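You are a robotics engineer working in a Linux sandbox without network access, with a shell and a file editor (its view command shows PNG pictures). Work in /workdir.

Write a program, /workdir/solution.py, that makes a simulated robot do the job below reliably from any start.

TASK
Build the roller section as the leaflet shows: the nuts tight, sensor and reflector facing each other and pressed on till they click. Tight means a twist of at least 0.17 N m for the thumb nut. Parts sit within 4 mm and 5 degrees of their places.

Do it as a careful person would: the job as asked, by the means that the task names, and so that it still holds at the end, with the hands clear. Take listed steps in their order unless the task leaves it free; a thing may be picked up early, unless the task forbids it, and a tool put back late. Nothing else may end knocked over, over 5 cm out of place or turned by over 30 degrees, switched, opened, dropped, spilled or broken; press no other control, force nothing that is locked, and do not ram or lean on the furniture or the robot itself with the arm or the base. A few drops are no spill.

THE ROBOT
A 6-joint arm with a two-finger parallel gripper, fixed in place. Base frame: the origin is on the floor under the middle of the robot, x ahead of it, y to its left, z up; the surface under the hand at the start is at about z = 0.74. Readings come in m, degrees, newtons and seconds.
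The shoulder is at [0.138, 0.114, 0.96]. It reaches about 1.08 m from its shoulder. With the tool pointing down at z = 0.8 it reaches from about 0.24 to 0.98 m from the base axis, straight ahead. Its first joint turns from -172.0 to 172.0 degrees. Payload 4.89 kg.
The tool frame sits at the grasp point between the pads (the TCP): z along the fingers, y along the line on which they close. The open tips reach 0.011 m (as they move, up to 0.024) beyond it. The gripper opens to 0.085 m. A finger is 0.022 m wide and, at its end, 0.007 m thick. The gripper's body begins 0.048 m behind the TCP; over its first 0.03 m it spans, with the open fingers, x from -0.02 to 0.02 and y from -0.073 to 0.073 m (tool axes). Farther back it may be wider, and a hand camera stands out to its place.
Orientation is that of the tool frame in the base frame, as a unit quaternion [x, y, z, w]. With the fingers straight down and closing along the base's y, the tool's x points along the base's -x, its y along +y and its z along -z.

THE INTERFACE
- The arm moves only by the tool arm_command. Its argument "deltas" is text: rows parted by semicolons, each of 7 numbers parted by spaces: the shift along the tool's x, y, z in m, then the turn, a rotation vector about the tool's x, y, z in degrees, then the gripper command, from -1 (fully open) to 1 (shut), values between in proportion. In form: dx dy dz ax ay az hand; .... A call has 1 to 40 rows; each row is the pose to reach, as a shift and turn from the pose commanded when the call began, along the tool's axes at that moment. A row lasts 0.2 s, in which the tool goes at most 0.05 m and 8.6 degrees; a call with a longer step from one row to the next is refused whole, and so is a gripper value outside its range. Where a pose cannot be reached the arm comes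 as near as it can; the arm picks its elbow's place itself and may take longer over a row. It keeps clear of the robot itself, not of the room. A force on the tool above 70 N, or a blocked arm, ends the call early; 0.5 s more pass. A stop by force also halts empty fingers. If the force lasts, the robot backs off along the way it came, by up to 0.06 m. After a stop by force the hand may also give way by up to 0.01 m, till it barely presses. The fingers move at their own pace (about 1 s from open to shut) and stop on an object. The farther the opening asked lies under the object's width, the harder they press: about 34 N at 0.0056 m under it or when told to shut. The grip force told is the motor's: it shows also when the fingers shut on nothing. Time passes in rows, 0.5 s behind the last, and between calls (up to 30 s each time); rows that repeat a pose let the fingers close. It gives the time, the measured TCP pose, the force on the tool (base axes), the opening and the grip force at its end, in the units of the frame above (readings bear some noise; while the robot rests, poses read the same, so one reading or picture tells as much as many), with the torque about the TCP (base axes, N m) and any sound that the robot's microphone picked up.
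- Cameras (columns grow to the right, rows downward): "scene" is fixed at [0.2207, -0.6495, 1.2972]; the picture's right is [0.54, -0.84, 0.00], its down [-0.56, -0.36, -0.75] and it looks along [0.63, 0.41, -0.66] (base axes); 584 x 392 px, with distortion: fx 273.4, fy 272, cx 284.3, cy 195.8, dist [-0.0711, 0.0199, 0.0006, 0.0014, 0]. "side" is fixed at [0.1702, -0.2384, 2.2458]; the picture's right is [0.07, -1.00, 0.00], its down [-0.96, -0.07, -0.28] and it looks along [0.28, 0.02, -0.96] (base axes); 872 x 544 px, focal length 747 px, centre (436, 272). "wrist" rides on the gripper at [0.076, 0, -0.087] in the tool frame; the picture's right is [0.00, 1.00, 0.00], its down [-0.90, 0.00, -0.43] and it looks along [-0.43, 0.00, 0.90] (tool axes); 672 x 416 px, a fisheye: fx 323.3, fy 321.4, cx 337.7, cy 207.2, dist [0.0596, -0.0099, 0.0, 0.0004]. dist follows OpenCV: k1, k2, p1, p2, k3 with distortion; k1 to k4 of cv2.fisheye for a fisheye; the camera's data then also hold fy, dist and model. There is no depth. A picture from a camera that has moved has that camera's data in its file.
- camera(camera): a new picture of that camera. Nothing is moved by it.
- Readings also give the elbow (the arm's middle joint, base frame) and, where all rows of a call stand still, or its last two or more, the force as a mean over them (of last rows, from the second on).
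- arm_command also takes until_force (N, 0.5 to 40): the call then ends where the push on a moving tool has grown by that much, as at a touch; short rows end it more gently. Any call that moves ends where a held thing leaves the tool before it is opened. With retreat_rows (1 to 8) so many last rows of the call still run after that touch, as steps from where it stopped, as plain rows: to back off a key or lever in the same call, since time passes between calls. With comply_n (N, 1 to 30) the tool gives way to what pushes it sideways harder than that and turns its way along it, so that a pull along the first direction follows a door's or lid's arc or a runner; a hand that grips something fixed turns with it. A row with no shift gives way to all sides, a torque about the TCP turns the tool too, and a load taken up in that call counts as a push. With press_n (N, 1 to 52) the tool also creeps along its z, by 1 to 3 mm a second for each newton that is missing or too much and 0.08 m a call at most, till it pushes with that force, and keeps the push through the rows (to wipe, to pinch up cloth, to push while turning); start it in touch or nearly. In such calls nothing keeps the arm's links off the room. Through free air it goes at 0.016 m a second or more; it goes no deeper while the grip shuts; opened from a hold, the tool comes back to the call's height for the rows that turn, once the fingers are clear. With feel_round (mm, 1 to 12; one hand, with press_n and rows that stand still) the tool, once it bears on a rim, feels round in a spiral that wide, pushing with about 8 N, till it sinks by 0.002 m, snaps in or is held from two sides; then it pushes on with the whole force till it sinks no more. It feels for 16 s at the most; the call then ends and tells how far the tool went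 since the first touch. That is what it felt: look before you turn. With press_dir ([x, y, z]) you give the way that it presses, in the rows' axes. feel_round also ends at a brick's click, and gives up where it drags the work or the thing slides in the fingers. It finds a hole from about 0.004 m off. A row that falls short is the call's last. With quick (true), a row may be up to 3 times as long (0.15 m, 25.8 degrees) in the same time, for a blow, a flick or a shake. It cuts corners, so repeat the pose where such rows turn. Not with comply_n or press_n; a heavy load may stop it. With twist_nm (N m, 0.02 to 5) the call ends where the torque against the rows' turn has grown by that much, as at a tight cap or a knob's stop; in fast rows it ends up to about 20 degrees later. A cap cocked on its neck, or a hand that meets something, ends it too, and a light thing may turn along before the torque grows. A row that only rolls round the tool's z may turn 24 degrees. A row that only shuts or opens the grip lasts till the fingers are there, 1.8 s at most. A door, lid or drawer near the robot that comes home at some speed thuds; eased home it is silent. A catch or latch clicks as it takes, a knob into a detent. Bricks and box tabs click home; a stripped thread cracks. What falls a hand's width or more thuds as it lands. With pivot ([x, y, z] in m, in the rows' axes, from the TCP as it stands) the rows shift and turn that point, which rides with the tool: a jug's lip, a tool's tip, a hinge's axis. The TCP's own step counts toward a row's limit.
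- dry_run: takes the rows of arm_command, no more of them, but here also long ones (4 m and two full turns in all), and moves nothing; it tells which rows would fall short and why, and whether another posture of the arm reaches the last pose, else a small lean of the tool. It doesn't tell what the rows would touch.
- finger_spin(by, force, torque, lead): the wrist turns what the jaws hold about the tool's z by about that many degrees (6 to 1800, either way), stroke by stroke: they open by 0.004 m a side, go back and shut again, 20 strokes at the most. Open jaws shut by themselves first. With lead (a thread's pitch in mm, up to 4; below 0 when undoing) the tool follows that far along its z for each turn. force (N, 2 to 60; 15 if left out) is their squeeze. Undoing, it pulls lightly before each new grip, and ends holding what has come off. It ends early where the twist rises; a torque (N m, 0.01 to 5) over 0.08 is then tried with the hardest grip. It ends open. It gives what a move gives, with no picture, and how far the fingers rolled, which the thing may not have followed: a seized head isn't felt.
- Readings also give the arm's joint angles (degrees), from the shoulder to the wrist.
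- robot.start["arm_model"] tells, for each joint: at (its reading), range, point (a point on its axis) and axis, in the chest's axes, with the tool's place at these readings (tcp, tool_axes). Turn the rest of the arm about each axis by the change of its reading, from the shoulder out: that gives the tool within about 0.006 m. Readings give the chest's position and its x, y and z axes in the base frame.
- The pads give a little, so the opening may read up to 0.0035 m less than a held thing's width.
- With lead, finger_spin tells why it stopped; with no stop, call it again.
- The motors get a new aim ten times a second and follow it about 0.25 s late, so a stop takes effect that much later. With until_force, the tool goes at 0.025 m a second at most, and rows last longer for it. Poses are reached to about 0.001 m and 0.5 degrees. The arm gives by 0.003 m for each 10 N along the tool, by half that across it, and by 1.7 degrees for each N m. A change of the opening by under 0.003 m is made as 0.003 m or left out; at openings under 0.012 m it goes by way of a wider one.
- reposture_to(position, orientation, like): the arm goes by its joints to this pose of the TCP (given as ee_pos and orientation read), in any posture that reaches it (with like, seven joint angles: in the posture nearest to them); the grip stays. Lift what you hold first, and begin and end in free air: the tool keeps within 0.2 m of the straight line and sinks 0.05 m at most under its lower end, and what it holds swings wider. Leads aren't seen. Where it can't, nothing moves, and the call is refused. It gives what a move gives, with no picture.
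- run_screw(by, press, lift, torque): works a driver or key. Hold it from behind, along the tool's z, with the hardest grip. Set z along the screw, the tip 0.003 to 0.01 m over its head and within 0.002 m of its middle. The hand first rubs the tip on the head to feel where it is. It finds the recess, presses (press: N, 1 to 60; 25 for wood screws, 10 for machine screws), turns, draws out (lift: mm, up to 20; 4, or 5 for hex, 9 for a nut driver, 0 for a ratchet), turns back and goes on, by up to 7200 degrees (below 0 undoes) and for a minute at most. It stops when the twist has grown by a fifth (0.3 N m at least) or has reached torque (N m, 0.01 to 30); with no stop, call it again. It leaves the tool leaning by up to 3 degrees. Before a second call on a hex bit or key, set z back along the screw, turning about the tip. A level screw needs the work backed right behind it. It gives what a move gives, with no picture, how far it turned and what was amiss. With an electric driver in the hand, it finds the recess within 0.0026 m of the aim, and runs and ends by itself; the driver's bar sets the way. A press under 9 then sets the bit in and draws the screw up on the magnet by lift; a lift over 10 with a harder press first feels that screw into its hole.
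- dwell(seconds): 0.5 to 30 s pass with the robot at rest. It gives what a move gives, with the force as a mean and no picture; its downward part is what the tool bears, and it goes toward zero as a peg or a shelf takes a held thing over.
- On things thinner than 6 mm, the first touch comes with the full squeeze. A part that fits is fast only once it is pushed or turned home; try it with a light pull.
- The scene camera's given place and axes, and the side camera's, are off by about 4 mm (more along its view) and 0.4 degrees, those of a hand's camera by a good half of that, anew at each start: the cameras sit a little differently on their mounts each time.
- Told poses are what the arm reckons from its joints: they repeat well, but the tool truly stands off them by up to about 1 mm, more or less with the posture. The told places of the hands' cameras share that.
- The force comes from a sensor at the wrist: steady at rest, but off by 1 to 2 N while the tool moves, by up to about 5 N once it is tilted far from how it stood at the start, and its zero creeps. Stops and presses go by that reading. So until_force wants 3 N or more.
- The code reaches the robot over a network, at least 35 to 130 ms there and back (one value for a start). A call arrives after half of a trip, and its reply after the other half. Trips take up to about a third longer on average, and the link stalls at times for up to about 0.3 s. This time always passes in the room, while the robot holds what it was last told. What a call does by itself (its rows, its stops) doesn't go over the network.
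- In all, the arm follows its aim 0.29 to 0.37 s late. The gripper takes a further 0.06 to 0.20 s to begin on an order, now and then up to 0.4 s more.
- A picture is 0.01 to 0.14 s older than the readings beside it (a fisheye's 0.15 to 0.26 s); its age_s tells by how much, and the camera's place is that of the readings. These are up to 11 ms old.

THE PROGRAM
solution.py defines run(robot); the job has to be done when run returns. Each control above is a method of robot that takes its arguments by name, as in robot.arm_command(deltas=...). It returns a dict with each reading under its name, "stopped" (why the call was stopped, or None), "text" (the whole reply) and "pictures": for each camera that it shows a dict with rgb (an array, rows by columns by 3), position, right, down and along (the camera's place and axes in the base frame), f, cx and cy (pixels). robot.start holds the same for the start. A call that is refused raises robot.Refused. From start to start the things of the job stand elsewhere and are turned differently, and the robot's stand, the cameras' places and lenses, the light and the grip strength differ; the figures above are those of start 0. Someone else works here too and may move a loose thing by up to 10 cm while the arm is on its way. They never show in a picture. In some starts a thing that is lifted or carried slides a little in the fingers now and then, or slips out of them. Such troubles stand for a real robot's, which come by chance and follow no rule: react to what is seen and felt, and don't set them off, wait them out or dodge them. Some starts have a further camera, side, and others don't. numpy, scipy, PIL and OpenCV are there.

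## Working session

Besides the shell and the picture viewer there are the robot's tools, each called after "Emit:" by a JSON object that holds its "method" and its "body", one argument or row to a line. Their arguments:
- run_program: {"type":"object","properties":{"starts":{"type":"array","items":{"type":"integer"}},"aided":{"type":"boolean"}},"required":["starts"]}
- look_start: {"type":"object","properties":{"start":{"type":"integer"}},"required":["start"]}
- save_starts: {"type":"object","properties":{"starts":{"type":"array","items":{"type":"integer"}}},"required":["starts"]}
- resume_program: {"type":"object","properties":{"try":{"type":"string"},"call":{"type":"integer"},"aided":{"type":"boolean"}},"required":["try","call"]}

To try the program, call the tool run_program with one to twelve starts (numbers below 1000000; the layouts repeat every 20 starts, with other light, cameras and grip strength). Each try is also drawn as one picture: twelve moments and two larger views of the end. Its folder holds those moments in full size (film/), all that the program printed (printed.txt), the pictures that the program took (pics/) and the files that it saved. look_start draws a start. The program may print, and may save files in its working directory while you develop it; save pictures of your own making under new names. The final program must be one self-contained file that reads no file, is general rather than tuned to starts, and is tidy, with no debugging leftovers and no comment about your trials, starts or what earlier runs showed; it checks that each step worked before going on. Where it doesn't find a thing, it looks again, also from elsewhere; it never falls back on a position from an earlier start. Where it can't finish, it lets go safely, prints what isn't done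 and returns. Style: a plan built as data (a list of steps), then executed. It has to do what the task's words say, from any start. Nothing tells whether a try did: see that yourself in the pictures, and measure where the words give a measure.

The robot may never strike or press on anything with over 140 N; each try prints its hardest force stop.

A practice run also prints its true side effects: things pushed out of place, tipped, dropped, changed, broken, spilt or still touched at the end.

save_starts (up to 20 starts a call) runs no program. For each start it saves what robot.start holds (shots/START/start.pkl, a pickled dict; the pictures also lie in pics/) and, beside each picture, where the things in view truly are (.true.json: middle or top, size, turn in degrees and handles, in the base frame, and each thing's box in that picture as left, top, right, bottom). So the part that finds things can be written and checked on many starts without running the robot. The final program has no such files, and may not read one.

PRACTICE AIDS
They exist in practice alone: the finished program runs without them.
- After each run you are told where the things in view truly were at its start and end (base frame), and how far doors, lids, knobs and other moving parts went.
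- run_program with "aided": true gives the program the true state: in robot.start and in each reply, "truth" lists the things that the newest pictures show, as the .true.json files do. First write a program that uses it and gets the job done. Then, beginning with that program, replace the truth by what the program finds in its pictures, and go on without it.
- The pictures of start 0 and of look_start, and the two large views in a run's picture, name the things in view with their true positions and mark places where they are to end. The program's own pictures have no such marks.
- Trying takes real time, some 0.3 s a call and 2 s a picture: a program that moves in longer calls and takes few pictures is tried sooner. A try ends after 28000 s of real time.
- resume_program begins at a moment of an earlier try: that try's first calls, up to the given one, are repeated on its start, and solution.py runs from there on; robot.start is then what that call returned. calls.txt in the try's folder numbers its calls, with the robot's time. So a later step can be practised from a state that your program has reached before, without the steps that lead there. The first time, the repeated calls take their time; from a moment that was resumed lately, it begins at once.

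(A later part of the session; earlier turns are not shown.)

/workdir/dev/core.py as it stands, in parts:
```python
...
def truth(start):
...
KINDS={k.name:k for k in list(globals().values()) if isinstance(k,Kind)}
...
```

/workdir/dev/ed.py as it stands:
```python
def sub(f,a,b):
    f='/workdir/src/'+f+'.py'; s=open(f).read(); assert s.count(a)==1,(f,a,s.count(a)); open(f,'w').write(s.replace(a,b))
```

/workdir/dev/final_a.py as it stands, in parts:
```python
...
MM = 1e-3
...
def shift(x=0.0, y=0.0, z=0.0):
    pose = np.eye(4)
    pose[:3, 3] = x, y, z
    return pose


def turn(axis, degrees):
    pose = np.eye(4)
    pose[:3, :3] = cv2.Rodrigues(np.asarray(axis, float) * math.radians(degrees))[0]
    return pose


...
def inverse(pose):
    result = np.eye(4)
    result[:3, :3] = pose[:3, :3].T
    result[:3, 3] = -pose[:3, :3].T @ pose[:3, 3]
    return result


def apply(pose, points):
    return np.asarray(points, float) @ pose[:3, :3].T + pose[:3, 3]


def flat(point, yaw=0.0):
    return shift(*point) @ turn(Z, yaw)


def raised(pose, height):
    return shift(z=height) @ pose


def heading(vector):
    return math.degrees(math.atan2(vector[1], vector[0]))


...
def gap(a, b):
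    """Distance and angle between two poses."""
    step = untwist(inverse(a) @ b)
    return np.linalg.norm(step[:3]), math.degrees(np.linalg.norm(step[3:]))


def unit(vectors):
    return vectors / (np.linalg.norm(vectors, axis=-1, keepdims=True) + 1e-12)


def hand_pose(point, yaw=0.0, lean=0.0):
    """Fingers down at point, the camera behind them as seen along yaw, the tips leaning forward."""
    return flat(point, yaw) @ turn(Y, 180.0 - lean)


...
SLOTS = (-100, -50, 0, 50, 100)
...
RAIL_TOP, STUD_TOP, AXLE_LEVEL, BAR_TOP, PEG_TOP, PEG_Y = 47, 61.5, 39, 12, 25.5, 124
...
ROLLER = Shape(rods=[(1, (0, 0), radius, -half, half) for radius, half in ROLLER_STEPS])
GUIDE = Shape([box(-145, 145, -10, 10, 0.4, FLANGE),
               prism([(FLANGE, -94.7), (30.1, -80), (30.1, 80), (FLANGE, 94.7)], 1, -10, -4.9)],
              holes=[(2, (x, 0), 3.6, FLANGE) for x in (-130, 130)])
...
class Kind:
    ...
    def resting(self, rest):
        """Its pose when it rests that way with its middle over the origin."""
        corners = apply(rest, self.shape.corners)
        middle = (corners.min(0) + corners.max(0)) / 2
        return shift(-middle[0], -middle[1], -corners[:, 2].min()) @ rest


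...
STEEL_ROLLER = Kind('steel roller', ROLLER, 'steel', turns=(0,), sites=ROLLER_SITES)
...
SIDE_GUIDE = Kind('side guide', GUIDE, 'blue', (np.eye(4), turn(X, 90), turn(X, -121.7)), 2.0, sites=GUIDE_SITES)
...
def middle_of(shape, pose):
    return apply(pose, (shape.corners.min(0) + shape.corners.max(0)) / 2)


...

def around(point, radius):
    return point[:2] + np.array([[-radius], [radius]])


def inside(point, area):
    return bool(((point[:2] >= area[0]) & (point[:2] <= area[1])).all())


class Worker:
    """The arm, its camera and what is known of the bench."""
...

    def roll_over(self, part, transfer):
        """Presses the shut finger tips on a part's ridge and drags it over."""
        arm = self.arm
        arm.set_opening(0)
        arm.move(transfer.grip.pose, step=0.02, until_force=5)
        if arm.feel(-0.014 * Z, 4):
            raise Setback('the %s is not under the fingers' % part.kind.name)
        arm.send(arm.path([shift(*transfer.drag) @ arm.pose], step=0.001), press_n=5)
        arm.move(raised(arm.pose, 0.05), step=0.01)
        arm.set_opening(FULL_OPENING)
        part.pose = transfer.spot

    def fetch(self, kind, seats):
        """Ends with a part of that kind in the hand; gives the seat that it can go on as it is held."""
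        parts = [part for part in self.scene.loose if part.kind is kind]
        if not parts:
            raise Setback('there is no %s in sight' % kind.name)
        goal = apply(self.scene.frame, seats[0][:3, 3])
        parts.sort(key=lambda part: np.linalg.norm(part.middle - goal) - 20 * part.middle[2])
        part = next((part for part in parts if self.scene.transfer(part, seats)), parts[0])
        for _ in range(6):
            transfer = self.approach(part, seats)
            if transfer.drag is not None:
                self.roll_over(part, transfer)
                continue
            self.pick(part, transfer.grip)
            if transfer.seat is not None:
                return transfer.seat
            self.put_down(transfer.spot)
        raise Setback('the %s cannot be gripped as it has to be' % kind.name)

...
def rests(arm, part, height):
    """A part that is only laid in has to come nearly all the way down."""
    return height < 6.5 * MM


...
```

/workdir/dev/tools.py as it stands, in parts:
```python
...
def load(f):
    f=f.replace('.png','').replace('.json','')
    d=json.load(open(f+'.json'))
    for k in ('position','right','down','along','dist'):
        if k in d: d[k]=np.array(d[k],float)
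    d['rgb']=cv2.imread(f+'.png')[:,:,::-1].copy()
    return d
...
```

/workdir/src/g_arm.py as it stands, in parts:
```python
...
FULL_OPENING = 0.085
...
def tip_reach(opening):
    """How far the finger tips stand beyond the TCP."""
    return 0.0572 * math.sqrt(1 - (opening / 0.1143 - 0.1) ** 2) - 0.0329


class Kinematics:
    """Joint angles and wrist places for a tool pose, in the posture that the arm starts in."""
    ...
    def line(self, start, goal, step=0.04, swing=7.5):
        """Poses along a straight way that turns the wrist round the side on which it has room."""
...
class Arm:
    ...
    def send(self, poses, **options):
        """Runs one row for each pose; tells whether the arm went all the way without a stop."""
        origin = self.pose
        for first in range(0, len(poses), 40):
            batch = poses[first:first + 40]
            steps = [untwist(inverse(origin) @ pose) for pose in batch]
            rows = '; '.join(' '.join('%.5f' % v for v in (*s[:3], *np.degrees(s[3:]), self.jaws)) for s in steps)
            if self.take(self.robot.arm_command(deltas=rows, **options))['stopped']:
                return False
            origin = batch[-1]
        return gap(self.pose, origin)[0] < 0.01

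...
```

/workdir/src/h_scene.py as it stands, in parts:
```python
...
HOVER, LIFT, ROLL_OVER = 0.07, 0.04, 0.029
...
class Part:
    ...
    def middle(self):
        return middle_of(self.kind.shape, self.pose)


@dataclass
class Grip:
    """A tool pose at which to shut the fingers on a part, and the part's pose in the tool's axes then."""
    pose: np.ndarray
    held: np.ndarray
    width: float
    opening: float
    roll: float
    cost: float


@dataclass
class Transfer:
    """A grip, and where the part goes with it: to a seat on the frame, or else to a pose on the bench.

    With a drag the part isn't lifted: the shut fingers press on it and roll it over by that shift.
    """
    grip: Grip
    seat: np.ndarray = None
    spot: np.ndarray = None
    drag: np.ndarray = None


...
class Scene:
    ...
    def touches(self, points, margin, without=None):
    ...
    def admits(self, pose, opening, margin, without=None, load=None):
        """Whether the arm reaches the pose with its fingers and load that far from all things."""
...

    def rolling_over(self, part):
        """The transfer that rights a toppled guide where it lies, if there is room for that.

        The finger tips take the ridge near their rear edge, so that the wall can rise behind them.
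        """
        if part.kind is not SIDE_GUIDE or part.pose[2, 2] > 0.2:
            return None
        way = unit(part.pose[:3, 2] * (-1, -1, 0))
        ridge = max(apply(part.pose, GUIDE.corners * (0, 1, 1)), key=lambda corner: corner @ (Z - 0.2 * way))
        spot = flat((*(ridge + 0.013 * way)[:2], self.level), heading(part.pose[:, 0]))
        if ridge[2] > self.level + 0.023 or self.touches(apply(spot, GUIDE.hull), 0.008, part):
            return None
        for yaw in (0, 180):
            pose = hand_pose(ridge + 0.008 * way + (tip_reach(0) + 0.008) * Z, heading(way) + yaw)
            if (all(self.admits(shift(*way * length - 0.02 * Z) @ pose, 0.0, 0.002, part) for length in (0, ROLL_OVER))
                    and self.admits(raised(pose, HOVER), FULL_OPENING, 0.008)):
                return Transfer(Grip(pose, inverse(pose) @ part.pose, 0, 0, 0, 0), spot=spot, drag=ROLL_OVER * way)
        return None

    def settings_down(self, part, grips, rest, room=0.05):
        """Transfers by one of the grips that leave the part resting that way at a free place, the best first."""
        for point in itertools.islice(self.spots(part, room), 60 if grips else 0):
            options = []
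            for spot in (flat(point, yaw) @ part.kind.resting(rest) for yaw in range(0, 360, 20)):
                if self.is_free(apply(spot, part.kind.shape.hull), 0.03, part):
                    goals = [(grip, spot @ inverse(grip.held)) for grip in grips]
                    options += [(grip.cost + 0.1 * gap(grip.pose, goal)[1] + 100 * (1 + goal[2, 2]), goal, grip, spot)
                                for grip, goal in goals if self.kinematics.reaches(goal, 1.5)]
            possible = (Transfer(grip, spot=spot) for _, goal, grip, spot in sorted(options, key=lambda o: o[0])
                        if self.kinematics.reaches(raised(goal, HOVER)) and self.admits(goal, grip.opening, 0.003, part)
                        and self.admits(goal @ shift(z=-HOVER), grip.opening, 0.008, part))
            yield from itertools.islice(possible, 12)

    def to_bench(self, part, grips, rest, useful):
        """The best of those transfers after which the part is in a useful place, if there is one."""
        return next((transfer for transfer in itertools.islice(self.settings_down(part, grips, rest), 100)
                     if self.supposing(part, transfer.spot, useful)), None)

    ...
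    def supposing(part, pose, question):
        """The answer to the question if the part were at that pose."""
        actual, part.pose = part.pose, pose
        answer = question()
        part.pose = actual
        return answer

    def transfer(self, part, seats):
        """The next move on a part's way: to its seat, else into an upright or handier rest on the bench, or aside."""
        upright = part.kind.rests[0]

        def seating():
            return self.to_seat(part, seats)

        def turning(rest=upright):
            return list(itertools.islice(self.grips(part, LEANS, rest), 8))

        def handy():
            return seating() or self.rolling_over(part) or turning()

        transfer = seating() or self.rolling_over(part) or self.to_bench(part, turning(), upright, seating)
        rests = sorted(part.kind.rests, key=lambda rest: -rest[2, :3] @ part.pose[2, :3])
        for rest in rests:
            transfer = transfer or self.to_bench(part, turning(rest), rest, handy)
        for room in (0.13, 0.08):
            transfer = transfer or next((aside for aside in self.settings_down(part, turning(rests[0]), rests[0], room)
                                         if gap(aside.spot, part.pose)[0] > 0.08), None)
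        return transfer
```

Emit:
{"method": "run_program", "body": {
  "starts": [60,61,62,63,64,65,66,67,68,69,70,71]
}}

```text
start 60: the program ran to its end; ended at 1526 s after 449 calls; force stops 0; side effects: none; picture: runs/034_start60/film.png
truly, at the start (base frame, m): roller frame middle [0.565, -0.156, 0.77], turned -92.0 degrees; steel roller middle [0.58, 0.264, 0.764], turned -90.0 degrees; steel roller middle [0.58, 0.114, 0.764], turned -90.0 degrees; steel roller middle [0.58, 0.066, 0.764], turned -90.0 degrees; brake roller middle [0.58, 0.214, 0.764], turned -90.0 degrees; steel roller middle [0.58, 0.164, 0.764], turned -90.0 degrees; side guide middle [0.577, -0.389, 0.755], turned 174.0 degrees; side guide middle [0.707, -0.493, 0.755], turned 171.0 degrees; thumb nut middle [0.567, -0.562, 0.748], turned -151.0 degrees; thumb nut middle [0.502, -0.625, 0.748], turned 27.0 degrees; thumb nut middle [0.776, -0.244, 0.748], turned -84.0 degrees; thumb nut middle [0.675, -0.616, 0.748], turned 6.0 degrees; beam sensor middle [0.833, -0.613, 0.754], turned 148.0 degrees; reflector middle [0.467, -0.505, 0.751], turned -134.0 degrees; leaflet middle [0.96, -0.163, 0.873], turned -103.0 degrees
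truly, at the end (base frame, m): roller frame middle [0.564, -0.156, 0.77], turned -92.0 degrees; steel roller middle [0.562, -0.255, 0.779], turned -92.0 degrees; steel roller middle [0.567, -0.105, 0.779], turned -92.0 degrees; steel roller middle [0.568, -0.056, 0.779], turned -92.0 degrees; brake roller middle [0.563, -0.206, 0.779], turned -92.0 degrees; steel roller middle [0.565, -0.156, 0.779], turned -92.0 degrees; side guide middle [0.657, -0.158, 0.802], turned -92.0 degrees; side guide middle [0.471, -0.152, 0.802], turned 88.0 degrees; thumb nut middle [0.467, -0.283, 0.801], turned -177.0 degrees; thumb nut middle [0.661, -0.028, 0.801], turned 62.0 degrees; thumb nut middle [0.475, -0.023, 0.801], turned -107.0 degrees; thumb nut middle [0.653, -0.288, 0.801], turned 9.0 degrees; beam sensor middle [0.688, -0.159, 0.797], turned -92.0 degrees; reflector middle [0.44, -0.152, 0.798], turned -92.0 degrees
thumb nut 3: the thumb nut has been moved
The roller section is built.

start 61: the program ran to its end; ended at 1609 s after 443 calls; force stops 0; side effects: none; picture: runs/034_start61/film.png
truly, at the start (base frame, m): roller frame middle [0.708, -0.023, 0.77], turned -90.0 degrees; steel roller middle [0.68, 0.414, 0.764], turned -90.0 degrees; steel roller middle [0.68, 0.264, 0.764], turned -90.0 degrees; steel roller middle [0.68, 0.216, 0.764], turned -90.0 degrees; brake roller middle [0.68, 0.364, 0.764], turned -90.0 degrees; steel roller middle [0.68, 0.314, 0.764], turned -90.0 degrees; side guide middle [0.68, -0.212, 0.755], turned 4.0 degrees; side guide middle [0.681, -0.263, 0.755], turned -1.0 degrees; thumb nut middle [0.904, -0.325, 0.748], turned 2.0 degrees; thumb nut middle [0.672, -0.316, 0.748], turned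 -10.0 degrees; thumb nut middle [0.568, -0.392, 0.748], turned 138.0 degrees; thumb nut middle [0.79, -0.338, 0.748], turned 2.0 degrees; beam sensor middle [0.855, -0.458, 0.754], turned -15.0 degrees; reflector middle [0.632, -0.495, 0.751], turned 145.0 degrees
truly, at the end (base frame, m): roller frame middle [0.706, -0.022, 0.77], turned -90.0 degrees; steel roller middle [0.707, -0.122, 0.779], turned -90.0 degrees; steel roller middle [0.707, 0.028, 0.779], turned -90.0 degrees; steel roller middle [0.708, 0.078, 0.779], turned -90.0 degrees; brake roller middle [0.707, -0.072, 0.779], turned -90.0 degrees; steel roller middle [0.707, -0.021, 0.779], turned -90.0 degrees; side guide middle [0.8, -0.022, 0.802], turned -90.0 degrees; side guide middle [0.613, -0.021, 0.802], turned 90.0 degrees; thumb nut middle [0.799, -0.152, 0.801], turned -21.0 degrees; thumb nut middle [0.614, 0.109, 0.801], turned -1.0 degrees; thumb nut middle [0.613, -0.151, 0.801], turned 112.0 degrees; thumb nut middle [0.8, 0.108, 0.801], turned 12.0 degrees; beam sensor middle [0.83, -0.022, 0.797], turned -90.0 degrees; reflector middle [0.582, -0.021, 0.798], turned -90.0 degrees
steel roller 3: the part slipped out of the fingers
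thumb nut 2: the thumb nut has been moved
The roller section is built.

start 62: the program ran to its end; ended at 1488 s after 429 calls; force stops 0; side effects: none; picture: runs/034_start62/film.png
truly, at the start (base frame, m): roller frame middle [0.712, -0.041, 0.77], turned -180.0 degrees; steel roller middle [0.68, 0.364, 0.764], turned -90.0 degrees; steel roller middle [0.68, 0.214, 0.764], turned -90.0 degrees; steel roller middle [0.68, 0.166, 0.764], turned -90.0 degrees; brake roller middle [0.68, 0.314, 0.764], turned -90.0 degrees; steel roller middle [0.68, 0.264, 0.764], turned -90.0 degrees; side guide middle [0.734, -0.215, 0.755], turned -2.0 degrees; side guide middle [0.771, -0.288, 0.755], turned 2.0 degrees; thumb nut middle [0.705, -0.522, 0.748], turned 41.0 degrees; thumb nut middle [0.609, -0.33, 0.748], turned 1.0 degrees; thumb nut middle [0.704, -0.402, 0.748], turned 129.0 degrees; thumb nut middle [0.856, -0.564, 0.748], turned -67.0 degrees; beam sensor middle [0.833, -0.437, 0.754], turned 103.0 degrees; reflector middle [0.623, -0.489, 0.751], turned 87.0 degrees
truly, at the end (base frame, m): roller frame middle [0.71, -0.041, 0.77], turned 180.0 degrees; steel roller middle [0.61, -0.041, 0.779], turned 180.0 degrees; steel roller middle [0.76, -0.042, 0.779], turned 180.0 degrees; steel roller middle [0.81, -0.043, 0.779], turned 180.0 degrees; brake roller middle [0.66, -0.041, 0.779], turned 180.0 degrees; steel roller middle [0.71, -0.042, 0.779], turned 180.0 degrees; side guide middle [0.71, -0.134, 0.802], turned 180.0 degrees; side guide middle [0.71, 0.052, 0.802], turned 0.0 degrees; thumb nut middle [0.84, -0.135, 0.801], turned 2.0 degrees; thumb nut middle [0.841, 0.051, 0.801], turned 15.0 degrees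; thumb nut middle [0.581, 0.053, 0.801], turned 133.0 degrees; thumb nut middle [0.58, -0.133, 0.801], turned -65.0 degrees; beam sensor middle [0.709, -0.165, 0.797], turned 180.0 degrees; reflector middle [0.711, 0.083, 0.798], turned 180.0 degrees; leaflet middle [1.048, 0.022, 0.873], turned -83.0 degrees
The roller section is built.

start 63: the program ran to its end; ended at 1521 s after 439 calls; force stops 0; side effects: none; picture: runs/034_start63/film.png
truly, at the start (base frame, m): roller frame middle [0.697, -0.138, 0.77], turned -80.0 degrees; steel roller middle [0.68, 0.264, 0.764], turned -90.0 degrees; steel roller middle [0.68, 0.114, 0.764], turned -90.0 degrees; steel roller middle [0.68, 0.066, 0.764], turned -90.0 degrees; brake roller middle [0.68, 0.214, 0.764], turned -90.0 degrees; steel roller middle [0.68, 0.164, 0.764], turned -90.0 degrees; side guide middle [0.651, -0.357, 0.755], turned 3.0 degrees; side guide middle [0.694, -0.405, 0.755], turned 1.0 degrees; thumb nut middle [0.875, -0.37, 0.748], turned -79.0 degrees; thumb nut middle [0.66, -0.568, 0.748], turned -157.0 degrees; thumb nut middle [0.717, -0.501, 0.748], turned -47.0 degrees; thumb nut middle [0.604, -0.535, 0.748], turned 154.0 degrees; beam sensor middle [0.925, -0.496, 0.754], turned -57.0 degrees; reflector middle [0.814, -0.613, 0.751], turned -50.0 degrees
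truly, at the end (base frame, m): roller frame middle [0.696, -0.138, 0.77], turned -80.0 degrees; steel roller middle [0.714, -0.237, 0.779], turned -80.0 degrees; steel roller middle [0.689, -0.089, 0.779], turned -80.0 degrees; steel roller middle [0.68, -0.039, 0.779], turned -80.0 degrees; brake roller middle [0.705, -0.188, 0.779], turned -80.0 degrees; steel roller middle [0.697, -0.138, 0.779], turned -80.0 degrees; side guide middle [0.789, -0.123, 0.802], turned -80.0 degrees; side guide middle [0.605, -0.154, 0.802], turned 100.0 degrees; thumb nut middle [0.583, -0.026, 0.801], turned -93.0 degrees; thumb nut middle [0.81, -0.25, 0.801], turned -173.0 degrees; thumb nut middle [0.627, -0.282, 0.801], turned -55.0 degrees; thumb nut middle [0.766, 0.006, 0.801], turned 168.0 degrees; beam sensor middle [0.819, -0.117, 0.797], turned -80.0 degrees; reflector middle [0.574, -0.159, 0.798], turned -80.0 degrees
thumb nut 2: the thumb nut has been moved
The roller section is built.

start 64: the program ran to its end; ended at 1472 s after 417 calls; force stops 0; side effects: none; picture: runs/034_start64/film.png
truly, at the start (base frame, m): roller frame middle [0.518, -0.136, 0.77], turned -8.0 degrees; steel roller middle [0.53, 0.264, 0.764], turned -90.0 degrees; steel roller middle [0.53, 0.114, 0.764], turned -90.0 degrees; steel roller middle [0.53, 0.066, 0.764], turned -90.0 degrees; brake roller middle [0.53, 0.214, 0.764], turned -90.0 degrees; steel roller middle [0.53, 0.164, 0.764], turned -90.0 degrees; side guide middle [0.542, -0.345, 0.755], turned 8.0 degrees; side guide middle [0.527, -0.401, 0.755], turned 0.0 degrees; thumb nut middle [0.472, -0.448, 0.748], turned 77.0 degrees; thumb nut middle [0.814, -0.538, 0.748], turned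 1.0 degrees; thumb nut middle [0.618, -0.653, 0.748], turned 149.0 degrees; thumb nut middle [0.427, -0.646, 0.748], turned 126.0 degrees; beam sensor middle [0.565, -0.494, 0.754], turned 103.0 degrees; reflector middle [0.708, -0.473, 0.751], turned 110.0 degrees
truly, at the end (base frame, m): roller frame middle [0.516, -0.135, 0.77], turned -8.0 degrees; steel roller middle [0.615, -0.148, 0.779], turned 173.0 degrees; steel roller middle [0.466, -0.128, 0.779], turned 172.0 degrees; steel roller middle [0.417, -0.121, 0.779], turned 172.0 degrees; brake roller middle [0.566, -0.141, 0.779], turned 172.0 degrees; steel roller middle [0.516, -0.135, 0.779], turned 172.0 degrees; side guide middle [0.528, -0.043, 0.802], turned -7.0 degrees; side guide middle [0.504, -0.227, 0.802], turned 172.0 degrees; thumb nut middle [0.375, -0.209, 0.801], turned 45.0 degrees; thumb nut middle [0.632, -0.244, 0.801], turned -3.0 degrees; thumb nut middle [0.657, -0.06, 0.801], turned 177.0 degrees; thumb nut middle [0.399, -0.025, 0.801], turned 138.0 degrees; beam sensor middle [0.532, -0.012, 0.797], turned -8.0 degrees; reflector middle [0.499, -0.257, 0.798], turned -8.0 degrees
The roller section is built.

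start 65: the program ran to its end; ended at 1412 s after 420 calls; force stops 0; side effects: none; picture: runs/034_start65/film.png
truly, at the start (base frame, m): roller frame middle [0.706, -0.089, 0.77], turned -177.0 degrees; steel roller middle [0.63, 0.314, 0.764], turned -90.0 degrees; steel roller middle [0.63, 0.164, 0.764], turned -90.0 degrees; steel roller middle [0.63, 0.116, 0.764], turned -90.0 degrees; brake roller middle [0.63, 0.264, 0.764], turned -90.0 degrees; steel roller middle [0.63, 0.214, 0.764], turned -90.0 degrees; side guide middle [0.632, -0.304, 0.755], turned -2.0 degrees; side guide middle [0.704, -0.36, 0.755], turned 1.0 degrees; thumb nut middle [0.615, -0.46, 0.748], turned -2.0 degrees; thumb nut middle [0.527, -0.486, 0.748], turned -144.0 degrees; thumb nut middle [0.873, -0.595, 0.748], turned 177.0 degrees; thumb nut middle [0.726, -0.46, 0.748], turned 28.0 degrees; beam sensor middle [0.499, -0.245, 0.754], turned -54.0 degrees; reflector middle [0.607, -0.565, 0.751], turned -73.0 degrees
truly, at the end (base frame, m): roller frame middle [0.705, -0.088, 0.77], turned -177.0 degrees; steel roller middle [0.605, -0.094, 0.779], turned -177.0 degrees; steel roller middle [0.755, -0.086, 0.779], turned -177.0 degrees; steel roller middle [0.805, -0.083, 0.779], turned -177.0 degrees; brake roller middle [0.655, -0.091, 0.779], turned -177.0 degrees; steel roller middle [0.705, -0.089, 0.779], turned -177.0 degrees; side guide middle [0.709, -0.181, 0.802], turned -177.0 degrees; side guide middle [0.7, 0.005, 0.802], turned 3.0 degrees; thumb nut middle [0.57, -0.002, 0.801], turned 7.0 degrees; thumb nut middle [0.58, -0.188, 0.801], turned -134.0 degrees; thumb nut middle [0.839, -0.174, 0.801], turned -165.0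 degrees; thumb nut middle [0.83, 0.012, 0.801], turned 41.0 degrees; beam sensor middle [0.711, -0.212, 0.797], turned -177.0 degrees; reflector middle [0.698, 0.036, 0.798], turned -177.0 degrees; leaflet middle [1.014, -0.05, 0.873], turned -96.0 degrees
The roller section is built.

start 66: the program ran to its end; ended at 1453 s after 383 calls; force stops 0; side effects: none; picture: runs/034_start66/film.png
truly, at the start (base frame, m): roller frame middle [0.576, -0.188, 0.77], turned 169.0 degrees; steel roller middle [0.58, 0.214, 0.764], turned -90.0 degrees; steel roller middle [0.58, 0.064, 0.764], turned -90.0 degrees; steel roller middle [0.58, 0.016, 0.764], turned -90.0 degrees; brake roller middle [0.58, 0.164, 0.764], turned -90.0 degrees; steel roller middle [0.58, 0.114, 0.764], turned -90.0 degrees; side guide middle [0.571, -0.413, 0.755], turned -1.0 degrees; side guide middle [0.562, -0.497, 0.755], turned 5.0 degrees; thumb nut middle [0.545, -0.647, 0.748], turned -40.0 degrees; thumb nut middle [0.567, -0.699, 0.748], turned -142.0 degrees; thumb nut middle [0.826, -0.568, 0.748], turned 49.0 degrees; thumb nut middle [0.76, -0.554, 0.748], turned 129.0 degrees; beam sensor middle [0.593, -0.565, 0.754], turned -85.0 degrees; reflector middle [0.462, -0.611, 0.751], turned 118.0 degrees
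truly, at the end (base frame, m): roller frame middle [0.576, -0.188, 0.77], turned 169.0 degrees; steel roller middle [0.478, -0.17, 0.779], turned 169.0 degrees; steel roller middle [0.625, -0.199, 0.779], turned 169.0 degrees; steel roller middle [0.674, -0.209, 0.779], turned 169.0 degrees; brake roller middle [0.526, -0.179, 0.779], turned 169.0 degrees; steel roller middle [0.576, -0.189, 0.779], turned 169.0 degrees; side guide middle [0.557, -0.279, 0.802], turned 169.0 degrees; side guide middle [0.594, -0.097, 0.802], turned -11.0 degrees; thumb nut middle [0.466, -0.072, 0.801], turned -55.0 degrees; thumb nut middle [0.43, -0.254, 0.801], turned -148.0 degrees; thumb nut middle [0.685, -0.305, 0.801], turned 43.0 degrees; thumb nut middle [0.721, -0.123, 0.801], turned 120.0 degrees; beam sensor middle [0.551, -0.31, 0.797], turned 169.0 degrees; reflector middle [0.6, -0.067, 0.798], turned 169.0 degrees; leaflet middle [0.903, -0.208, 0.873], turned -85.0 degrees
The roller section is built.

start 67: the program ran to its end; ended at 1428 s after 379 calls; force stops 0; side effects: none; picture: runs/034_start67/film.png
truly, at the start (base frame, m): roller frame middle [0.587, -0.008, 0.77], turned -95.0 degrees; steel roller middle [0.58, 0.414, 0.764], turned -90.0 degrees; steel roller middle [0.58, 0.264, 0.764], turned -90.0 degrees; steel roller middle [0.58, 0.216, 0.764], turned -90.0 degrees; brake roller middle [0.58, 0.364, 0.764], turned -90.0 degrees; steel roller middle [0.58, 0.314, 0.764], turned -90.0 degrees; side guide middle [0.545, -0.203, 0.755], turned 0.0 degrees; side guide middle [0.587, -0.277, 0.755], turned -15.0 degrees; thumb nut middle [0.779, -0.367, 0.748], turned -109.0 degrees; thumb nut middle [0.595,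 -0.449, 0.748], turned 59.0 degrees; thumb nut middle [0.429, -0.484, 0.748], turned -139.0 degrees; thumb nut middle [0.665, -0.402, 0.748], turned 17.0 degrees; beam sensor middle [0.586, -0.535, 0.754], turned 39.0 degrees; reflector middle [0.422, -0.318, 0.751], turned 20.0 degrees; leaflet middle [0.888, -0.036, 0.873], turned -80.0 degrees
truly, at the end (base frame, m): roller frame middle [0.585, -0.008, 0.77], turned -95.0 degrees; steel roller middle [0.577, -0.107, 0.779], turned -95.0 degrees; steel roller middle [0.591, 0.042, 0.779], turned -95.0 degrees; steel roller middle [0.594, 0.092, 0.779], turned -95.0 degrees; brake roller middle [0.581, -0.058, 0.779], turned -95.0 degrees; steel roller middle [0.586, -0.008, 0.779], turned -95.0 degrees; side guide middle [0.679, -0.016, 0.802], turned -95.0 degrees; side guide middle [0.493, 0.001, 0.802], turned 85.0 degrees; thumb nut middle [0.689, 0.114, 0.801], turned -107.0 degrees; thumb nut middle [0.482, -0.13, 0.801], turned 60.0 degrees; thumb nut middle [0.667, -0.145, 0.801], turned -130.0 degrees; thumb nut middle [0.504, 0.13, 0.801], turned 48.0 degrees; beam sensor middle [0.709, -0.018, 0.797], turned -95.0 degrees; reflector middle [0.462, 0.003, 0.798], turned -95.0 degrees
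The roller section is built.

start 68: the program ran to its end; ended at 603 s after 266 calls; force stops 0; side effects: none; picture: runs/034_start68/film.png
truly, at the start (base frame, m): roller frame middle [0.56, -0.102, 0.77], turned 10.0 degrees; steel roller middle [0.53, 0.314, 0.764], turned -90.0 degrees; steel roller middle [0.53, 0.164, 0.764], turned -90.0 degrees; steel roller middle [0.53, 0.116, 0.764], turned -90.0 degrees; brake roller middle [0.53, 0.264, 0.764], turned -90.0 degrees; steel roller middle [0.53, 0.214, 0.764], turned -90.0 degrees; side guide middle [0.547, -0.306, 0.755], turned 1.0 degrees; side guide middle [0.523, -0.623, 0.755], turned -179.0 degrees; thumb nut middle [0.405, -0.366, 0.748], turned -90.0 degrees; thumb nut middle [0.474, -0.453, 0.748], turned -171.0 degrees; thumb nut middle [0.697, -0.375, 0.748], turned 43.0 degrees; thumb nut middle [0.504, -0.351, 0.748], turned 58.0 degrees; beam sensor middle [0.569, -0.433, 0.754], turned -39.0 degrees; reflector middle [0.686, -0.537, 0.751], turned 116.0 degrees; leaflet middle [0.906, -0.081, 0.873], turned -92.0 degrees
truly, at the end (base frame, m): roller frame middle [0.56, -0.102, 0.77], turned 10.0 degrees; steel roller middle [0.658, -0.084, 0.779], turned -170.0 degrees; steel roller middle [0.511, -0.112, 0.779], turned -169.0 degrees; steel roller middle [0.461, -0.12, 0.779], turned -170.0 degrees; brake roller middle [0.609, -0.093, 0.779], turned -169.0 degrees; steel roller middle [0.56, -0.103, 0.779], turned -169.0 degrees; side guide middle [0.543, -0.011, 0.802], turned 11.0 degrees; side guide middle [0.53, -0.496, 0.744], turned 176.0 degrees; thumb nut middle [0.405, -0.366, 0.748], turned -90.0 degrees; thumb nut middle [0.474,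 -0.453, 0.748], turned -171.0 degrees; thumb nut middle [0.697, -0.375, 0.748], turned 43.0 degrees; thumb nut middle [0.504, -0.351, 0.748], turned 58.0 degrees; beam sensor middle [0.569, -0.432, 0.754], turned -39.0 degrees; reflector middle [0.686, -0.537, 0.751], turned 116.0 degrees; leaflet middle [0.906, -0.081, 0.873], turned -92.0 degrees
side guide 2: the part slipped out of the fingers
side guide 2: the hand cannot get at the side guide
side guide 2: the hand cannot get at the side guide
side guide 2: the hand cannot get at the side guide
side guide 2: the hand cannot get at the side guide
side guide 2: the hand cannot get at the side guide
side guide 2: the hand cannot get at the side guide
Not done: side guide 2, thumb nut 1, tightening nut 1, thumb nut 2, tightening nut 2, thumb nut 3, tightening nut 3, thumb nut 4, tightening nut 4, sensor, reflector

start 69: the program ran to its end; ended at 1464 s after 409 calls; force stops 0; side effects: none; picture: runs/034_start69/film.png
truly, at the start (base frame, m): roller frame middle [0.596, -0.039, 0.77], turned -175.0 degrees; steel roller middle [0.53, 0.364, 0.764], turned -90.0 degrees; steel roller middle [0.53, 0.214, 0.764], turned -90.0 degrees; steel roller middle [0.53, 0.166, 0.764], turned -90.0 degrees; brake roller middle [0.53, 0.314, 0.764], turned -90.0 degrees; steel roller middle [0.53, 0.264, 0.764], turned -90.0 degrees; side guide middle [0.544, -0.252, 0.755], turned 0.0 degrees; side guide middle [0.527, -0.303, 0.755], turned 2.0 degrees; thumb nut middle [0.498, -0.472, 0.748], turned -25.0 degrees; thumb nut middle [0.368, -0.155, 0.748], turned 156.0 degrees; thumb nut middle [0.395, -0.543, 0.748], turned 116.0 degrees; thumb nut middle [0.434, -0.417, 0.748], turned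 -33.0 degrees; beam sensor middle [0.534, -0.401, 0.754], turned 107.0 degrees; reflector middle [0.346, -0.418, 0.751], turned -40.0 degrees
truly, at the end (base frame, m): roller frame middle [0.595, -0.039, 0.77], turned -175.0 degrees; steel roller middle [0.495, -0.049, 0.779], turned -175.0 degrees; steel roller middle [0.644, -0.035, 0.779], turned -175.0 degrees; steel roller middle [0.694, -0.031, 0.779], turned -175.0 degrees; brake roller middle [0.545, -0.044, 0.779], turned -175.0 degrees; steel roller middle [0.595, -0.04, 0.779], turned -175.0 degrees; side guide middle [0.603, -0.132, 0.802], turned -175.0 degrees; side guide middle [0.586, 0.053, 0.802], turned 5.0 degrees; thumb nut middle [0.733, -0.12, 0.801], turned -10.0 degrees; thumb nut middle [0.716, 0.066, 0.801], turned 167.0 degrees; thumb nut middle [0.474, -0.144, 0.801], turned 127.0 degrees; thumb nut middle [0.457, 0.042, 0.801], turned -36.0 degrees; beam sensor middle [0.606, -0.162, 0.797], turned -175.0 degrees; reflector middle [0.583, 0.085, 0.798], turned -175.0 degrees; leaflet middle [0.898, -0.077, 0.873], turned -84.0 degrees
The roller section is built.

start 70: the program ran to its end; ended at 1529 s after 498 calls; force stops 0; side effects: none; picture: runs/034_start70/film.png
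truly, at the start (base frame, m): roller frame middle [0.652, -0.065, 0.77], turned -92.0 degrees; steel roller middle [0.68, 0.364, 0.764], turned -90.0 degrees; steel roller middle [0.68, 0.214, 0.764], turned -90.0 degrees; steel roller middle [0.68, 0.166, 0.764], turned -90.0 degrees; brake roller middle [0.68, 0.314, 0.764], turned -90.0 degrees; steel roller middle [0.68, 0.264, 0.764], turned -90.0 degrees; side guide middle [0.677, -0.255, 0.755], turned -4.0 degrees; side guide middle [0.714, -0.308, 0.755], turned 2.0 degrees; thumb nut middle [0.938, -0.373, 0.748], turned 38.0 degrees; thumb nut middle [0.79, -0.57, 0.748], turned 161.0 degrees; thumb nut middle [0.644, -0.393, 0.748], turned 88.0 degrees; thumb nut middle [0.585, -0.591, 0.748], turned -60.0 degrees; beam sensor middle [0.659, -0.484, 0.754], turned -70.0 degrees; reflector middle [0.545, -0.467, 0.751], turned -20.0 degrees
truly, at the end (base frame, m): roller frame middle [0.652, -0.065, 0.77], turned -92.0 degrees; steel roller middle [0.649, -0.165, 0.779], turned -92.0 degrees; steel roller middle [0.654, -0.015, 0.779], turned -92.0 degrees; steel roller middle [0.655, 0.036, 0.779], turned -92.0 degrees; brake roller middle [0.651, -0.115, 0.779], turned -92.0 degrees; steel roller middle [0.652, -0.065, 0.779], turned -92.0 degrees; side guide middle [0.745, -0.067, 0.802], turned -92.0 degrees; side guide middle [0.559, -0.062, 0.802], turned 88.0 degrees; thumb nut middle [0.748, 0.063, 0.801], turned 47.0 degrees; thumb nut middle [0.741, -0.197, 0.801], turned 165.0 degrees; thumb nut middle [0.562, 0.068, 0.801], turned 94.0 degrees; thumb nut middle [0.555, -0.192, 0.801], turned -57.0 degrees; beam sensor middle [0.776, -0.068, 0.797], turned -92.0 degrees; reflector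 middle [0.528, -0.061, 0.798], turned -92.0 degrees
The roller section is built.

start 71: the program ran to its end; ended at 1540 s after 442 calls; force stops 0; side effects: none; picture: runs/034_start71/film.png
truly, at the start (base frame, m): roller frame middle [0.655, -0.142, 0.77], turned -94.0 degrees; steel roller middle [0.68, 0.264, 0.764], turned -90.0 degrees; steel roller middle [0.68, 0.114, 0.764], turned -90.0 degrees; steel roller middle [0.68, 0.066, 0.764], turned -90.0 degrees; brake roller middle [0.68, 0.214, 0.764], turned -90.0 degrees; steel roller middle [0.68, 0.164, 0.764], turned -90.0 degrees; side guide middle [0.762, -0.34, 0.755], turned -3.0 degrees; side guide middle [0.752, -0.45, 0.755], turned -1.0 degrees; thumb nut middle [0.531, -0.585, 0.748], turned 139.0 degrees; thumb nut middle [0.835, -0.628, 0.748], turned 106.0 degrees; thumb nut middle [0.687, -0.542, 0.748], turned -13.0 degrees; thumb nut middle [0.701, -0.495, 0.748], turned -79.0 degrees; beam sensor middle [0.528, -0.432, 0.754], turned 153.0 degrees; reflector middle [0.808, -0.543, 0.751], turned 53.0 degrees
truly, at the end (base frame, m): roller frame middle [0.655, -0.142, 0.77], turned -94.0 degrees; steel roller middle [0.649, -0.242, 0.779], turned -94.0 degrees; steel roller middle [0.659, -0.093, 0.779], turned -94.0 degrees; steel roller middle [0.662, -0.042, 0.779], turned -94.0 degrees; brake roller middle [0.652, -0.192, 0.779], turned -94.0 degrees; steel roller middle [0.656, -0.142, 0.779], turned -94.0 degrees; side guide middle [0.748, -0.149, 0.802], turned -94.0 degrees; side guide middle [0.562, -0.135, 0.802], turned 86.0 degrees; thumb nut middle [0.554, -0.266, 0.801], turned 141.0 degrees; thumb nut middle [0.739, -0.278,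 0.801], turned 106.0 degrees; thumb nut middle [0.756, -0.018, 0.801], turned 35.0 degrees; thumb nut middle [0.571, -0.006, 0.801], turned -68.0 degrees; beam sensor middle [0.779, -0.15, 0.797], turned -94.0 degrees; reflector middle [0.531, -0.134, 0.798], turned -94.0 degrees
thumb nut 2: the thumb nut has been moved
The roller section is built.
```

```bash
cd /workdir; ls runs/034_start68/pics | grep wrist.png | tr '\n' ' ' | cut -c1-900; echo; sed -n '132,175p' runs/034_start68/calls.txt | tr '\n' ';' | sed 's/arm_command/a/g'
```

```text
000_wrist.png 003_wrist.png 006_wrist.png 008_wrist.png 011_wrist.png 013_wrist.png 016_wrist.png 019_wrist.png 021_wrist.png 024_wrist.png 026_wrist.png 029_wrist.png 036_wrist.png 042_wrist.png 050_wrist.png 053_wrist.png 058_wrist.png 063_wrist.png 069_wrist.png 071_wrist.png 076_wrist.png 081_wrist.png 087_wrist.png 090_wrist.png 099_wrist.png 104_wrist.png 109_wrist.png 112_wrist.png 119_wrist.png 124_wrist.png 132_wrist.png 135_wrist.png 139_wrist.png 144_wrist.png 154_wrist.png 156_wrist.png 162_wrist.png 170_wrist.png 172_wrist.png 174_wrist.png 176_wrist.png 179_wrist.png 181_wrist.png 183_wrist.png 185_wrist.png 187_wrist.png 190_wrist.png 192_wrist.png 194_wrist.png 199_wrist.png 201_wrist.png 203_wrist.png 206_wrist.png 208_wrist.png 210_wrist.png 212_wrist.png 214_wrist.png 216_wrist.png 221_wrist.png 223_wrist.png 225_wrist.png 227_wrist.png 229_wrist.png 231_wrist.png 234_

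132 289.2 s a;133 290.5 s a;134 294.8 s a;135 294.9 s camera;136 296.4 s a;137 299.1 s a;138 301.3 s a;139 303.0 s a;140 305.1 s a;141 310.6 s a;142 310.8 s camera;143 315.1 s a;144 315.2 s camera;145 319.5 s a;146 319.6 s camera;147 325.4 s a;148 325.5 s camera;149 328.6 s a;150 328.7 s camera;151 331.8 s a;152 331.9 s camera;153 335.7 s a;154 335.8 s camera;155 338.5 s a;156 338.6 s camera;157 341.7 s a;158 341.8 s camera;159 377.1 s a;160 377.1 s camera;161 381.5 s a;162 381.7 s camera;163 386.0 s a;164 386.1 s camera;165 404.9 s a;166 405.8 s a;167 412.7 s a;168 412.8 s camera;169 417.2 s a;170 417.2 s camera;171 421.6 s a;172 421.6 s camera;173 427.0 s a;174 427.1 s camera;175 430.2 s a;
```

```bash
cd /workdir; python3 - <<'EOF'
import cv2,numpy as np
ims=[cv2.imread(f'runs/034_start68/pics/{n}_wrist.png') for n in ('187','190','192','194')]
cv2.imwrite('v/a.png',np.vstack([np.hstack(ims[:2]),np.hstack(ims[2:])]))
EOF
```

```text
(no output)
```

View /workdir/v/a.png

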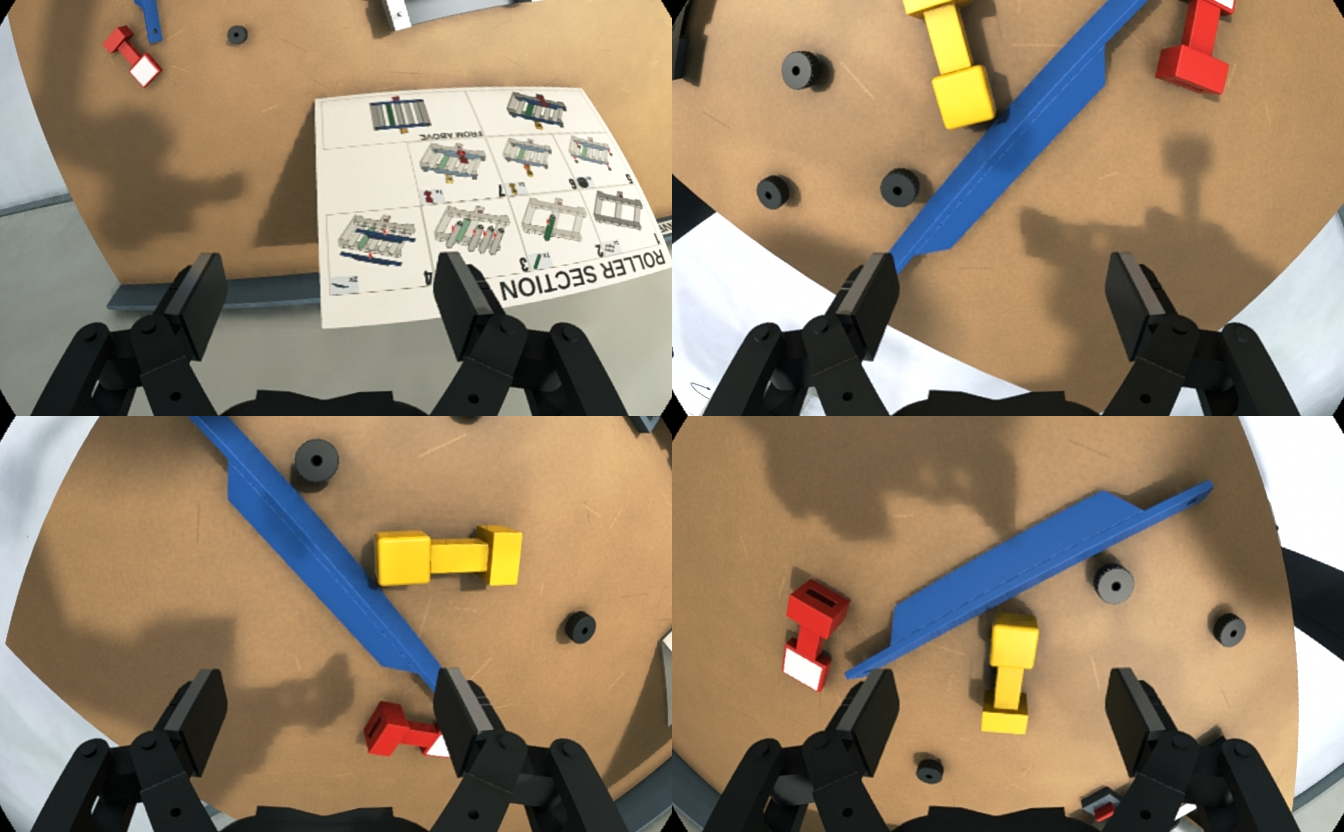

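```bash
cd /workdir/dev; cat > /tmp/e.py <<'EOF'
from ed import sub
s=open('/workdir/src/h_scene.py').read()
a=s.index("    def rolling_over"); b=s.index("    def settings_down")
s=s[:a]+'''    def dragging(self, part, point, drag, spot):
        """The transfer that sets the shut fingers on a point of a toppled guide and drags, if the hand has room."""
        for yaw in (90, -90):
            pose = hand_pose(point + (tip_reach(0) + 0.008) * Z, heading(part.pose[:, 0]) + yaw)
            low = self.kinematics.line(raised(pose, -0.02), shift(*drag - 0.02 * Z) @ pose, 0.01)
            if (self.admits(raised(pose, HOVER), FULL_OPENING, 0.008)
                    and all(self.admits(passed, 0.0, 0.002, part) for passed in [pose] + low)):
                return Transfer(Grip(pose, inverse(pose) @ part.pose, 0, 0, 0, 0), spot=spot, drag=drag)
        return None

    def rolling_over(self, part):
        """The transfer that rights a toppled guide where it lies, if there is room for that.

        The finger tips take the ridge near their rear edge, so that the wall can rise behind them.
        """
        if not part.toppled:
            return None
        ridge, way = part.ridge()
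        spot = flat((*(ridge + 0.013 * way)[:2], max(part.bottom, self.level)), heading(part.pose[:, 0]))
        if self.touches(apply(raised(spot, 0.01), GUIDE.hull), 0.008, part):
            return None
        points = (ridge + 0.008 * way + along * part.pose[:3, 0] for along in (0, 0.03, -0.03, 0.06, -0.06))
        return next(filter(None, (self.dragging(part, point, ROLL_OVER * way, spot) for point in points)), None)

    def sliding_clear(self, part):
        """The transfer that slides a toppled guide over the bench to where it can be rolled over."""
        ridge, way = part.ridge()
        for length, yaw in itertools.product((0.03, 0.05, 0.08, 0.12), (180, 135, -135, 90, -90)):
            drag = apply(turn(Z, yaw), length * way)
            spot = shift(*drag) @ part.pose
            swept = np.vstack([apply(part.pose, GUIDE.hull) + share * drag for share in np.linspace(0.1, 1, 10)])
            if (inside(middle_of(GUIDE, spot), self.area + [[0.1], [-0.1]]) and not self.touches(swept, -0.001, part)
                    and self.supposing(part, shift(*0.01 * way) @ spot, lambda: self.rolling_over(part))):
                transfer = self.dragging(part, ridge, drag, spot)
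                if transfer:
                    return transfer
        return None

'''+s[b:]
open('/workdir/src/h_scene.py','w').write(s)
sub('h_scene','''        return middle_of(self.kind.shape, self.pose)

''','''        return middle_of(self.kind.shape, self.pose)

    @property
    def bottom(self):
        return apply(self.pose, self.kind.shape.corners)[:, 2].min()

    @property
    def toppled(self):
        """Whether this is a guide that lies on its wall, or like a roof on the edges of wall and flange."""
        return self.kind is SIDE_GUIDE and self.pose[2, 2] < 0.2 and abs(self.pose[2, 0]) < 0.2

    def ridge(self):
        """The highest point of a toppled guide's middle, and the direction in which it rolls upright."""
        way = unit(self.pose[:3, 2] * (-1, -1, 0))
        return max(apply(self.pose, GUIDE.corners * (0, 1, 1)), key=lambda corner: corner @ (Z - 0.2 * way)), way

''')
sub('h_scene','''        transfer = seating() or self.rolling_over(part) or self.to_bench(part, turning(), upright, seating)
''','''        transfer = seating()
        if part.toppled and part.bottom < self.level + 0.005:
            transfer = self.rolling_over(part) or self.sliding_clear(part)
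        transfer = transfer or self.to_bench(part, turning(), upright, seating)
''')
sub('h_scene','''                                         if gap(aside.spot, part.pose)[0] > 0.08), None)
        return transfer''','''                                         if gap(aside.spot, part.pose)[0] > 0.08), None)
        return transfer or self.rolling_over(part)''')
sub('h_scene',"the shut fingers press on it and roll it over by that shift.","the shut fingers press on it and slide or roll it by that shift.")
sub('i_worker','''def around(point, radius):
    return point[:2] + np.array([[-radius], [radius]])


def inside(point, area):
    return bool(((point[:2] >= area[0]) & (point[:2] <= area[1])).all())


''','')
sub('a_geometry','''def hand_pose(''','''def around(point, radius):
    return point[:2] + np.array([[-radius], [radius]])


def inside(point, area):
    return bool(((point[:2] >= area[0]) & (point[:2] <= area[1])).all())


def hand_pose(''')
sub('i_worker','''    def roll_over(self, part, transfer):
        """Presses the shut finger tips on a part's ridge and drags it over."""''','''    def drag(self, part, transfer):
        """Presses the shut finger tips on a part's ridge and draws them along."""''')
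sub('i_worker','self.roll_over(part, transfer)','self.drag(part, transfer)')
EOF
PYTHONPATH=. python3 /tmp/e.py
cat > t_guide.py <<'EOF'
from core import *
import time
rng=np.random.default_rng(int(sys.argv[1])); res={}
for st in range(20):
    S=pickle.load(open(f'/workdir/shots/{st}/start.pkl','rb'))
    sc=Scene(Kinematics(S)); sc.area=np.array([[.385,-.84],[1.17,.55]]) if st!=9 else np.array([[.335,-.74],[1.115,.65]])
    T=truth(st); sc.frame=[p for n,s,p in T if n=='roller frame'][0]
    sc.loose=[Part(KINDS[{'beam sensor':'sensor'}.get(n,n)],p) for n,s,p in T if n!='roller frame' and s is not ROLLER]
    sc.fitted=[(STEEL_ROLLER,shift(x*MM,0,AXLE_LEVEL*MM)) for x in SLOTS]
    for p in sc.loose: p.pose=raised(p.pose,0.74-p.bottom)
    gs=[p for p in sc.loose if p.kind is SIDE_GUIDE]; sc.loose.remove(gs[0]); g=gs[1]; home=g.middle; yaw=heading(g.pose[:,0])
    for k in range(3):
        r=1+rng.integers(2)
        for _ in range(2000):
            pt=home+(sc.frame[:3,3]-home)*rng.uniform(0,.8)+rng.normal(0,.04,3); g.pose=flat((*pt[:2],.74),yaw+rng.normal(0,20)+180*rng.integers(2))@SIDE_GUIDE.resting(SIDE_GUIDE.rests[r])
            h=apply(g.pose,GUIDE.hull)
            if not sc.touches(h,0.001,g) and sc.touches(h,0.008,g): break
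        o=[]; t0=time.time(); seat=[shift(0,.093,.047)]
        for _ in range(6):
            t=sc.transfer(g,seat)
            if t is None: o.append('FAIL'); break
            if t.seat is not None: o.append('seat'); break
            o.append('lift' if t.drag is None else 'roll' if t.spot[2,2]>.9 else 'slide'); g.pose=t.spot
        key=('wall ','roof ')[r-1]+' '.join(o); res.setdefault(key,[]).append((st,round(time.time()-t0,1)))
for k,v in sorted(res.items()): print(k,len(v),'max t',max(t for _,t in v), v if 'FAIL' in k else '')
EOF
export OMP_NUM_THREADS=1; timeout 550 python3 t_guide.py 1
```

```text
roof FAIL 1 max t 0.2 [(15, 0.2)]
roof roll seat 10 max t 0.0 
roof slide roll seat 25 max t 0.1 
wall lift roll seat 1 max t 0.2 
wall roll seat 8 max t 0.0 
wall slide roll seat 13 max t 0.1 
wall slide slide roll seat 1 max t 0.0 
wall slide slide slide slide slide slide 1 max t 0.1 
```

```bash
cd /workdir/dev; cat > /tmp/e.py <<'EOF'
from ed import sub
s=open('/workdir/src/h_scene.py').read()
a=s.index("    def dragging"); b=s.index("    def settings_down")
s=s[:a]+'''    def dragging(self, part, points, drag, spot):
        """The transfer that sets the shut fingers on a toppled guide, at the first point with room, and drags."""
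        for point, yaw in itertools.product(points, (90, -90)):
            pose = hand_pose(point + (tip_reach(0) + 0.008) * Z, heading(part.pose[:, 0]) + yaw)
            low = [shift(*share * drag - 0.02 * Z) @ pose for share in np.linspace(0, 1, 6)]
            if (all(self.admits(passed, 0.0, 0.002, part) for passed in low)
                    and self.admits(raised(pose, HOVER), FULL_OPENING, 0.008)):
                return Transfer(Grip(pose, inverse(pose) @ part.pose, 0, 0, 0, 0), spot=spot, drag=drag)
        return None

    def rolling_over(self, part):
        """The transfer that rights a toppled guide where it lies, if there is room for that.

        The finger tips take the ridge near their rear edge, so that the wall can rise behind them.
        """
        if not part.toppled:
            return None
        ridge, way = part.ridge()
        spot = flat((*(ridge + 0.013 * way)[:2], max(part.bottom, self.level)), heading(part.pose[:, 0]))
        if self.touches(apply(raised(spot, 0.01), GUIDE.hull), 0.008, part):
            return None
        points = [ridge + 0.008 * way + along * part.pose[:3, 0] for along in (0, 0.03, -0.03, 0.06, -0.06)]
        return self.dragging(part, points, ROLL_OVER * way, spot)

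    def sliding_clear(self, part):
        """The transfer that slides a toppled guide over the bench to where it can be rolled over."""
        ridge, way = part.ridge()
        points = [ridge - back * way + along * part.pose[:3, 0] for along in (0, 0.025, -0.025) for back in (0, 0.008)]
        for length, yaw in itertools.product((0.03, 0.05, 0.08, 0.12, 0.18), (180, 135, -135, 90, -90)):
            drag = apply(turn(Z, yaw), length * way)
            spots = [shift(*drag + slack * way) @ part.pose for slack in (0, 0.008)]
            swept = np.vstack([apply(part.pose, GUIDE.hull) + share * drag for share in np.linspace(0.1, 1, 10)])
            if (inside(part.middle + drag, self.area + [[0.1], [-0.1]]) and not self.touches(swept, -0.001, part)
                    and all(self.supposing(part, spot, lambda: self.rolling_over(part)) for spot in spots)):
                transfer = self.dragging(part, points, drag, spots[0])
                if transfer:
                    return transfer
        return None

'''+s[b:]
open('/workdir/src/h_scene.py','w').write(s)
EOF
PYTHONPATH=. python3 /tmp/e.py; export OMP_NUM_THREADS=1; for s in 1 2 3; do timeout 180 python3 t_guide.py $s; echo; done
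```

```text
roof FAIL 1 max t 0.2 [(15, 0.2)]
roof roll seat 10 max t 0.0 
roof slide roll seat 25 max t 0.1 
wall lift roll seat 1 max t 0.2 
wall roll seat 8 max t 0.0 
wall slide roll seat 15 max t 0.1 

roof FAIL 2 max t 0.3 [(11, 0.3), (15, 0.2)]
roof roll seat 9 max t 0.0 
roof slide roll seat 22 max t 0.1 
wall lift roll seat 3 max t 0.3 
wall roll seat 11 max t 0.0 
wall slide roll seat 13 max t 0.1 

roof FAIL 1 max t 0.2 [(18, 0.2)]
roof roll seat 11 max t 0.0 
roof slide roll seat 15 max t 0.1 
wall lift roll seat 1 max t 0.2 
wall roll seat 9 max t 0.0 
wall slide roll seat 23 max t 0.1 
```

```bash
cd /workdir; dev/mk
```

```text
(no output)
```

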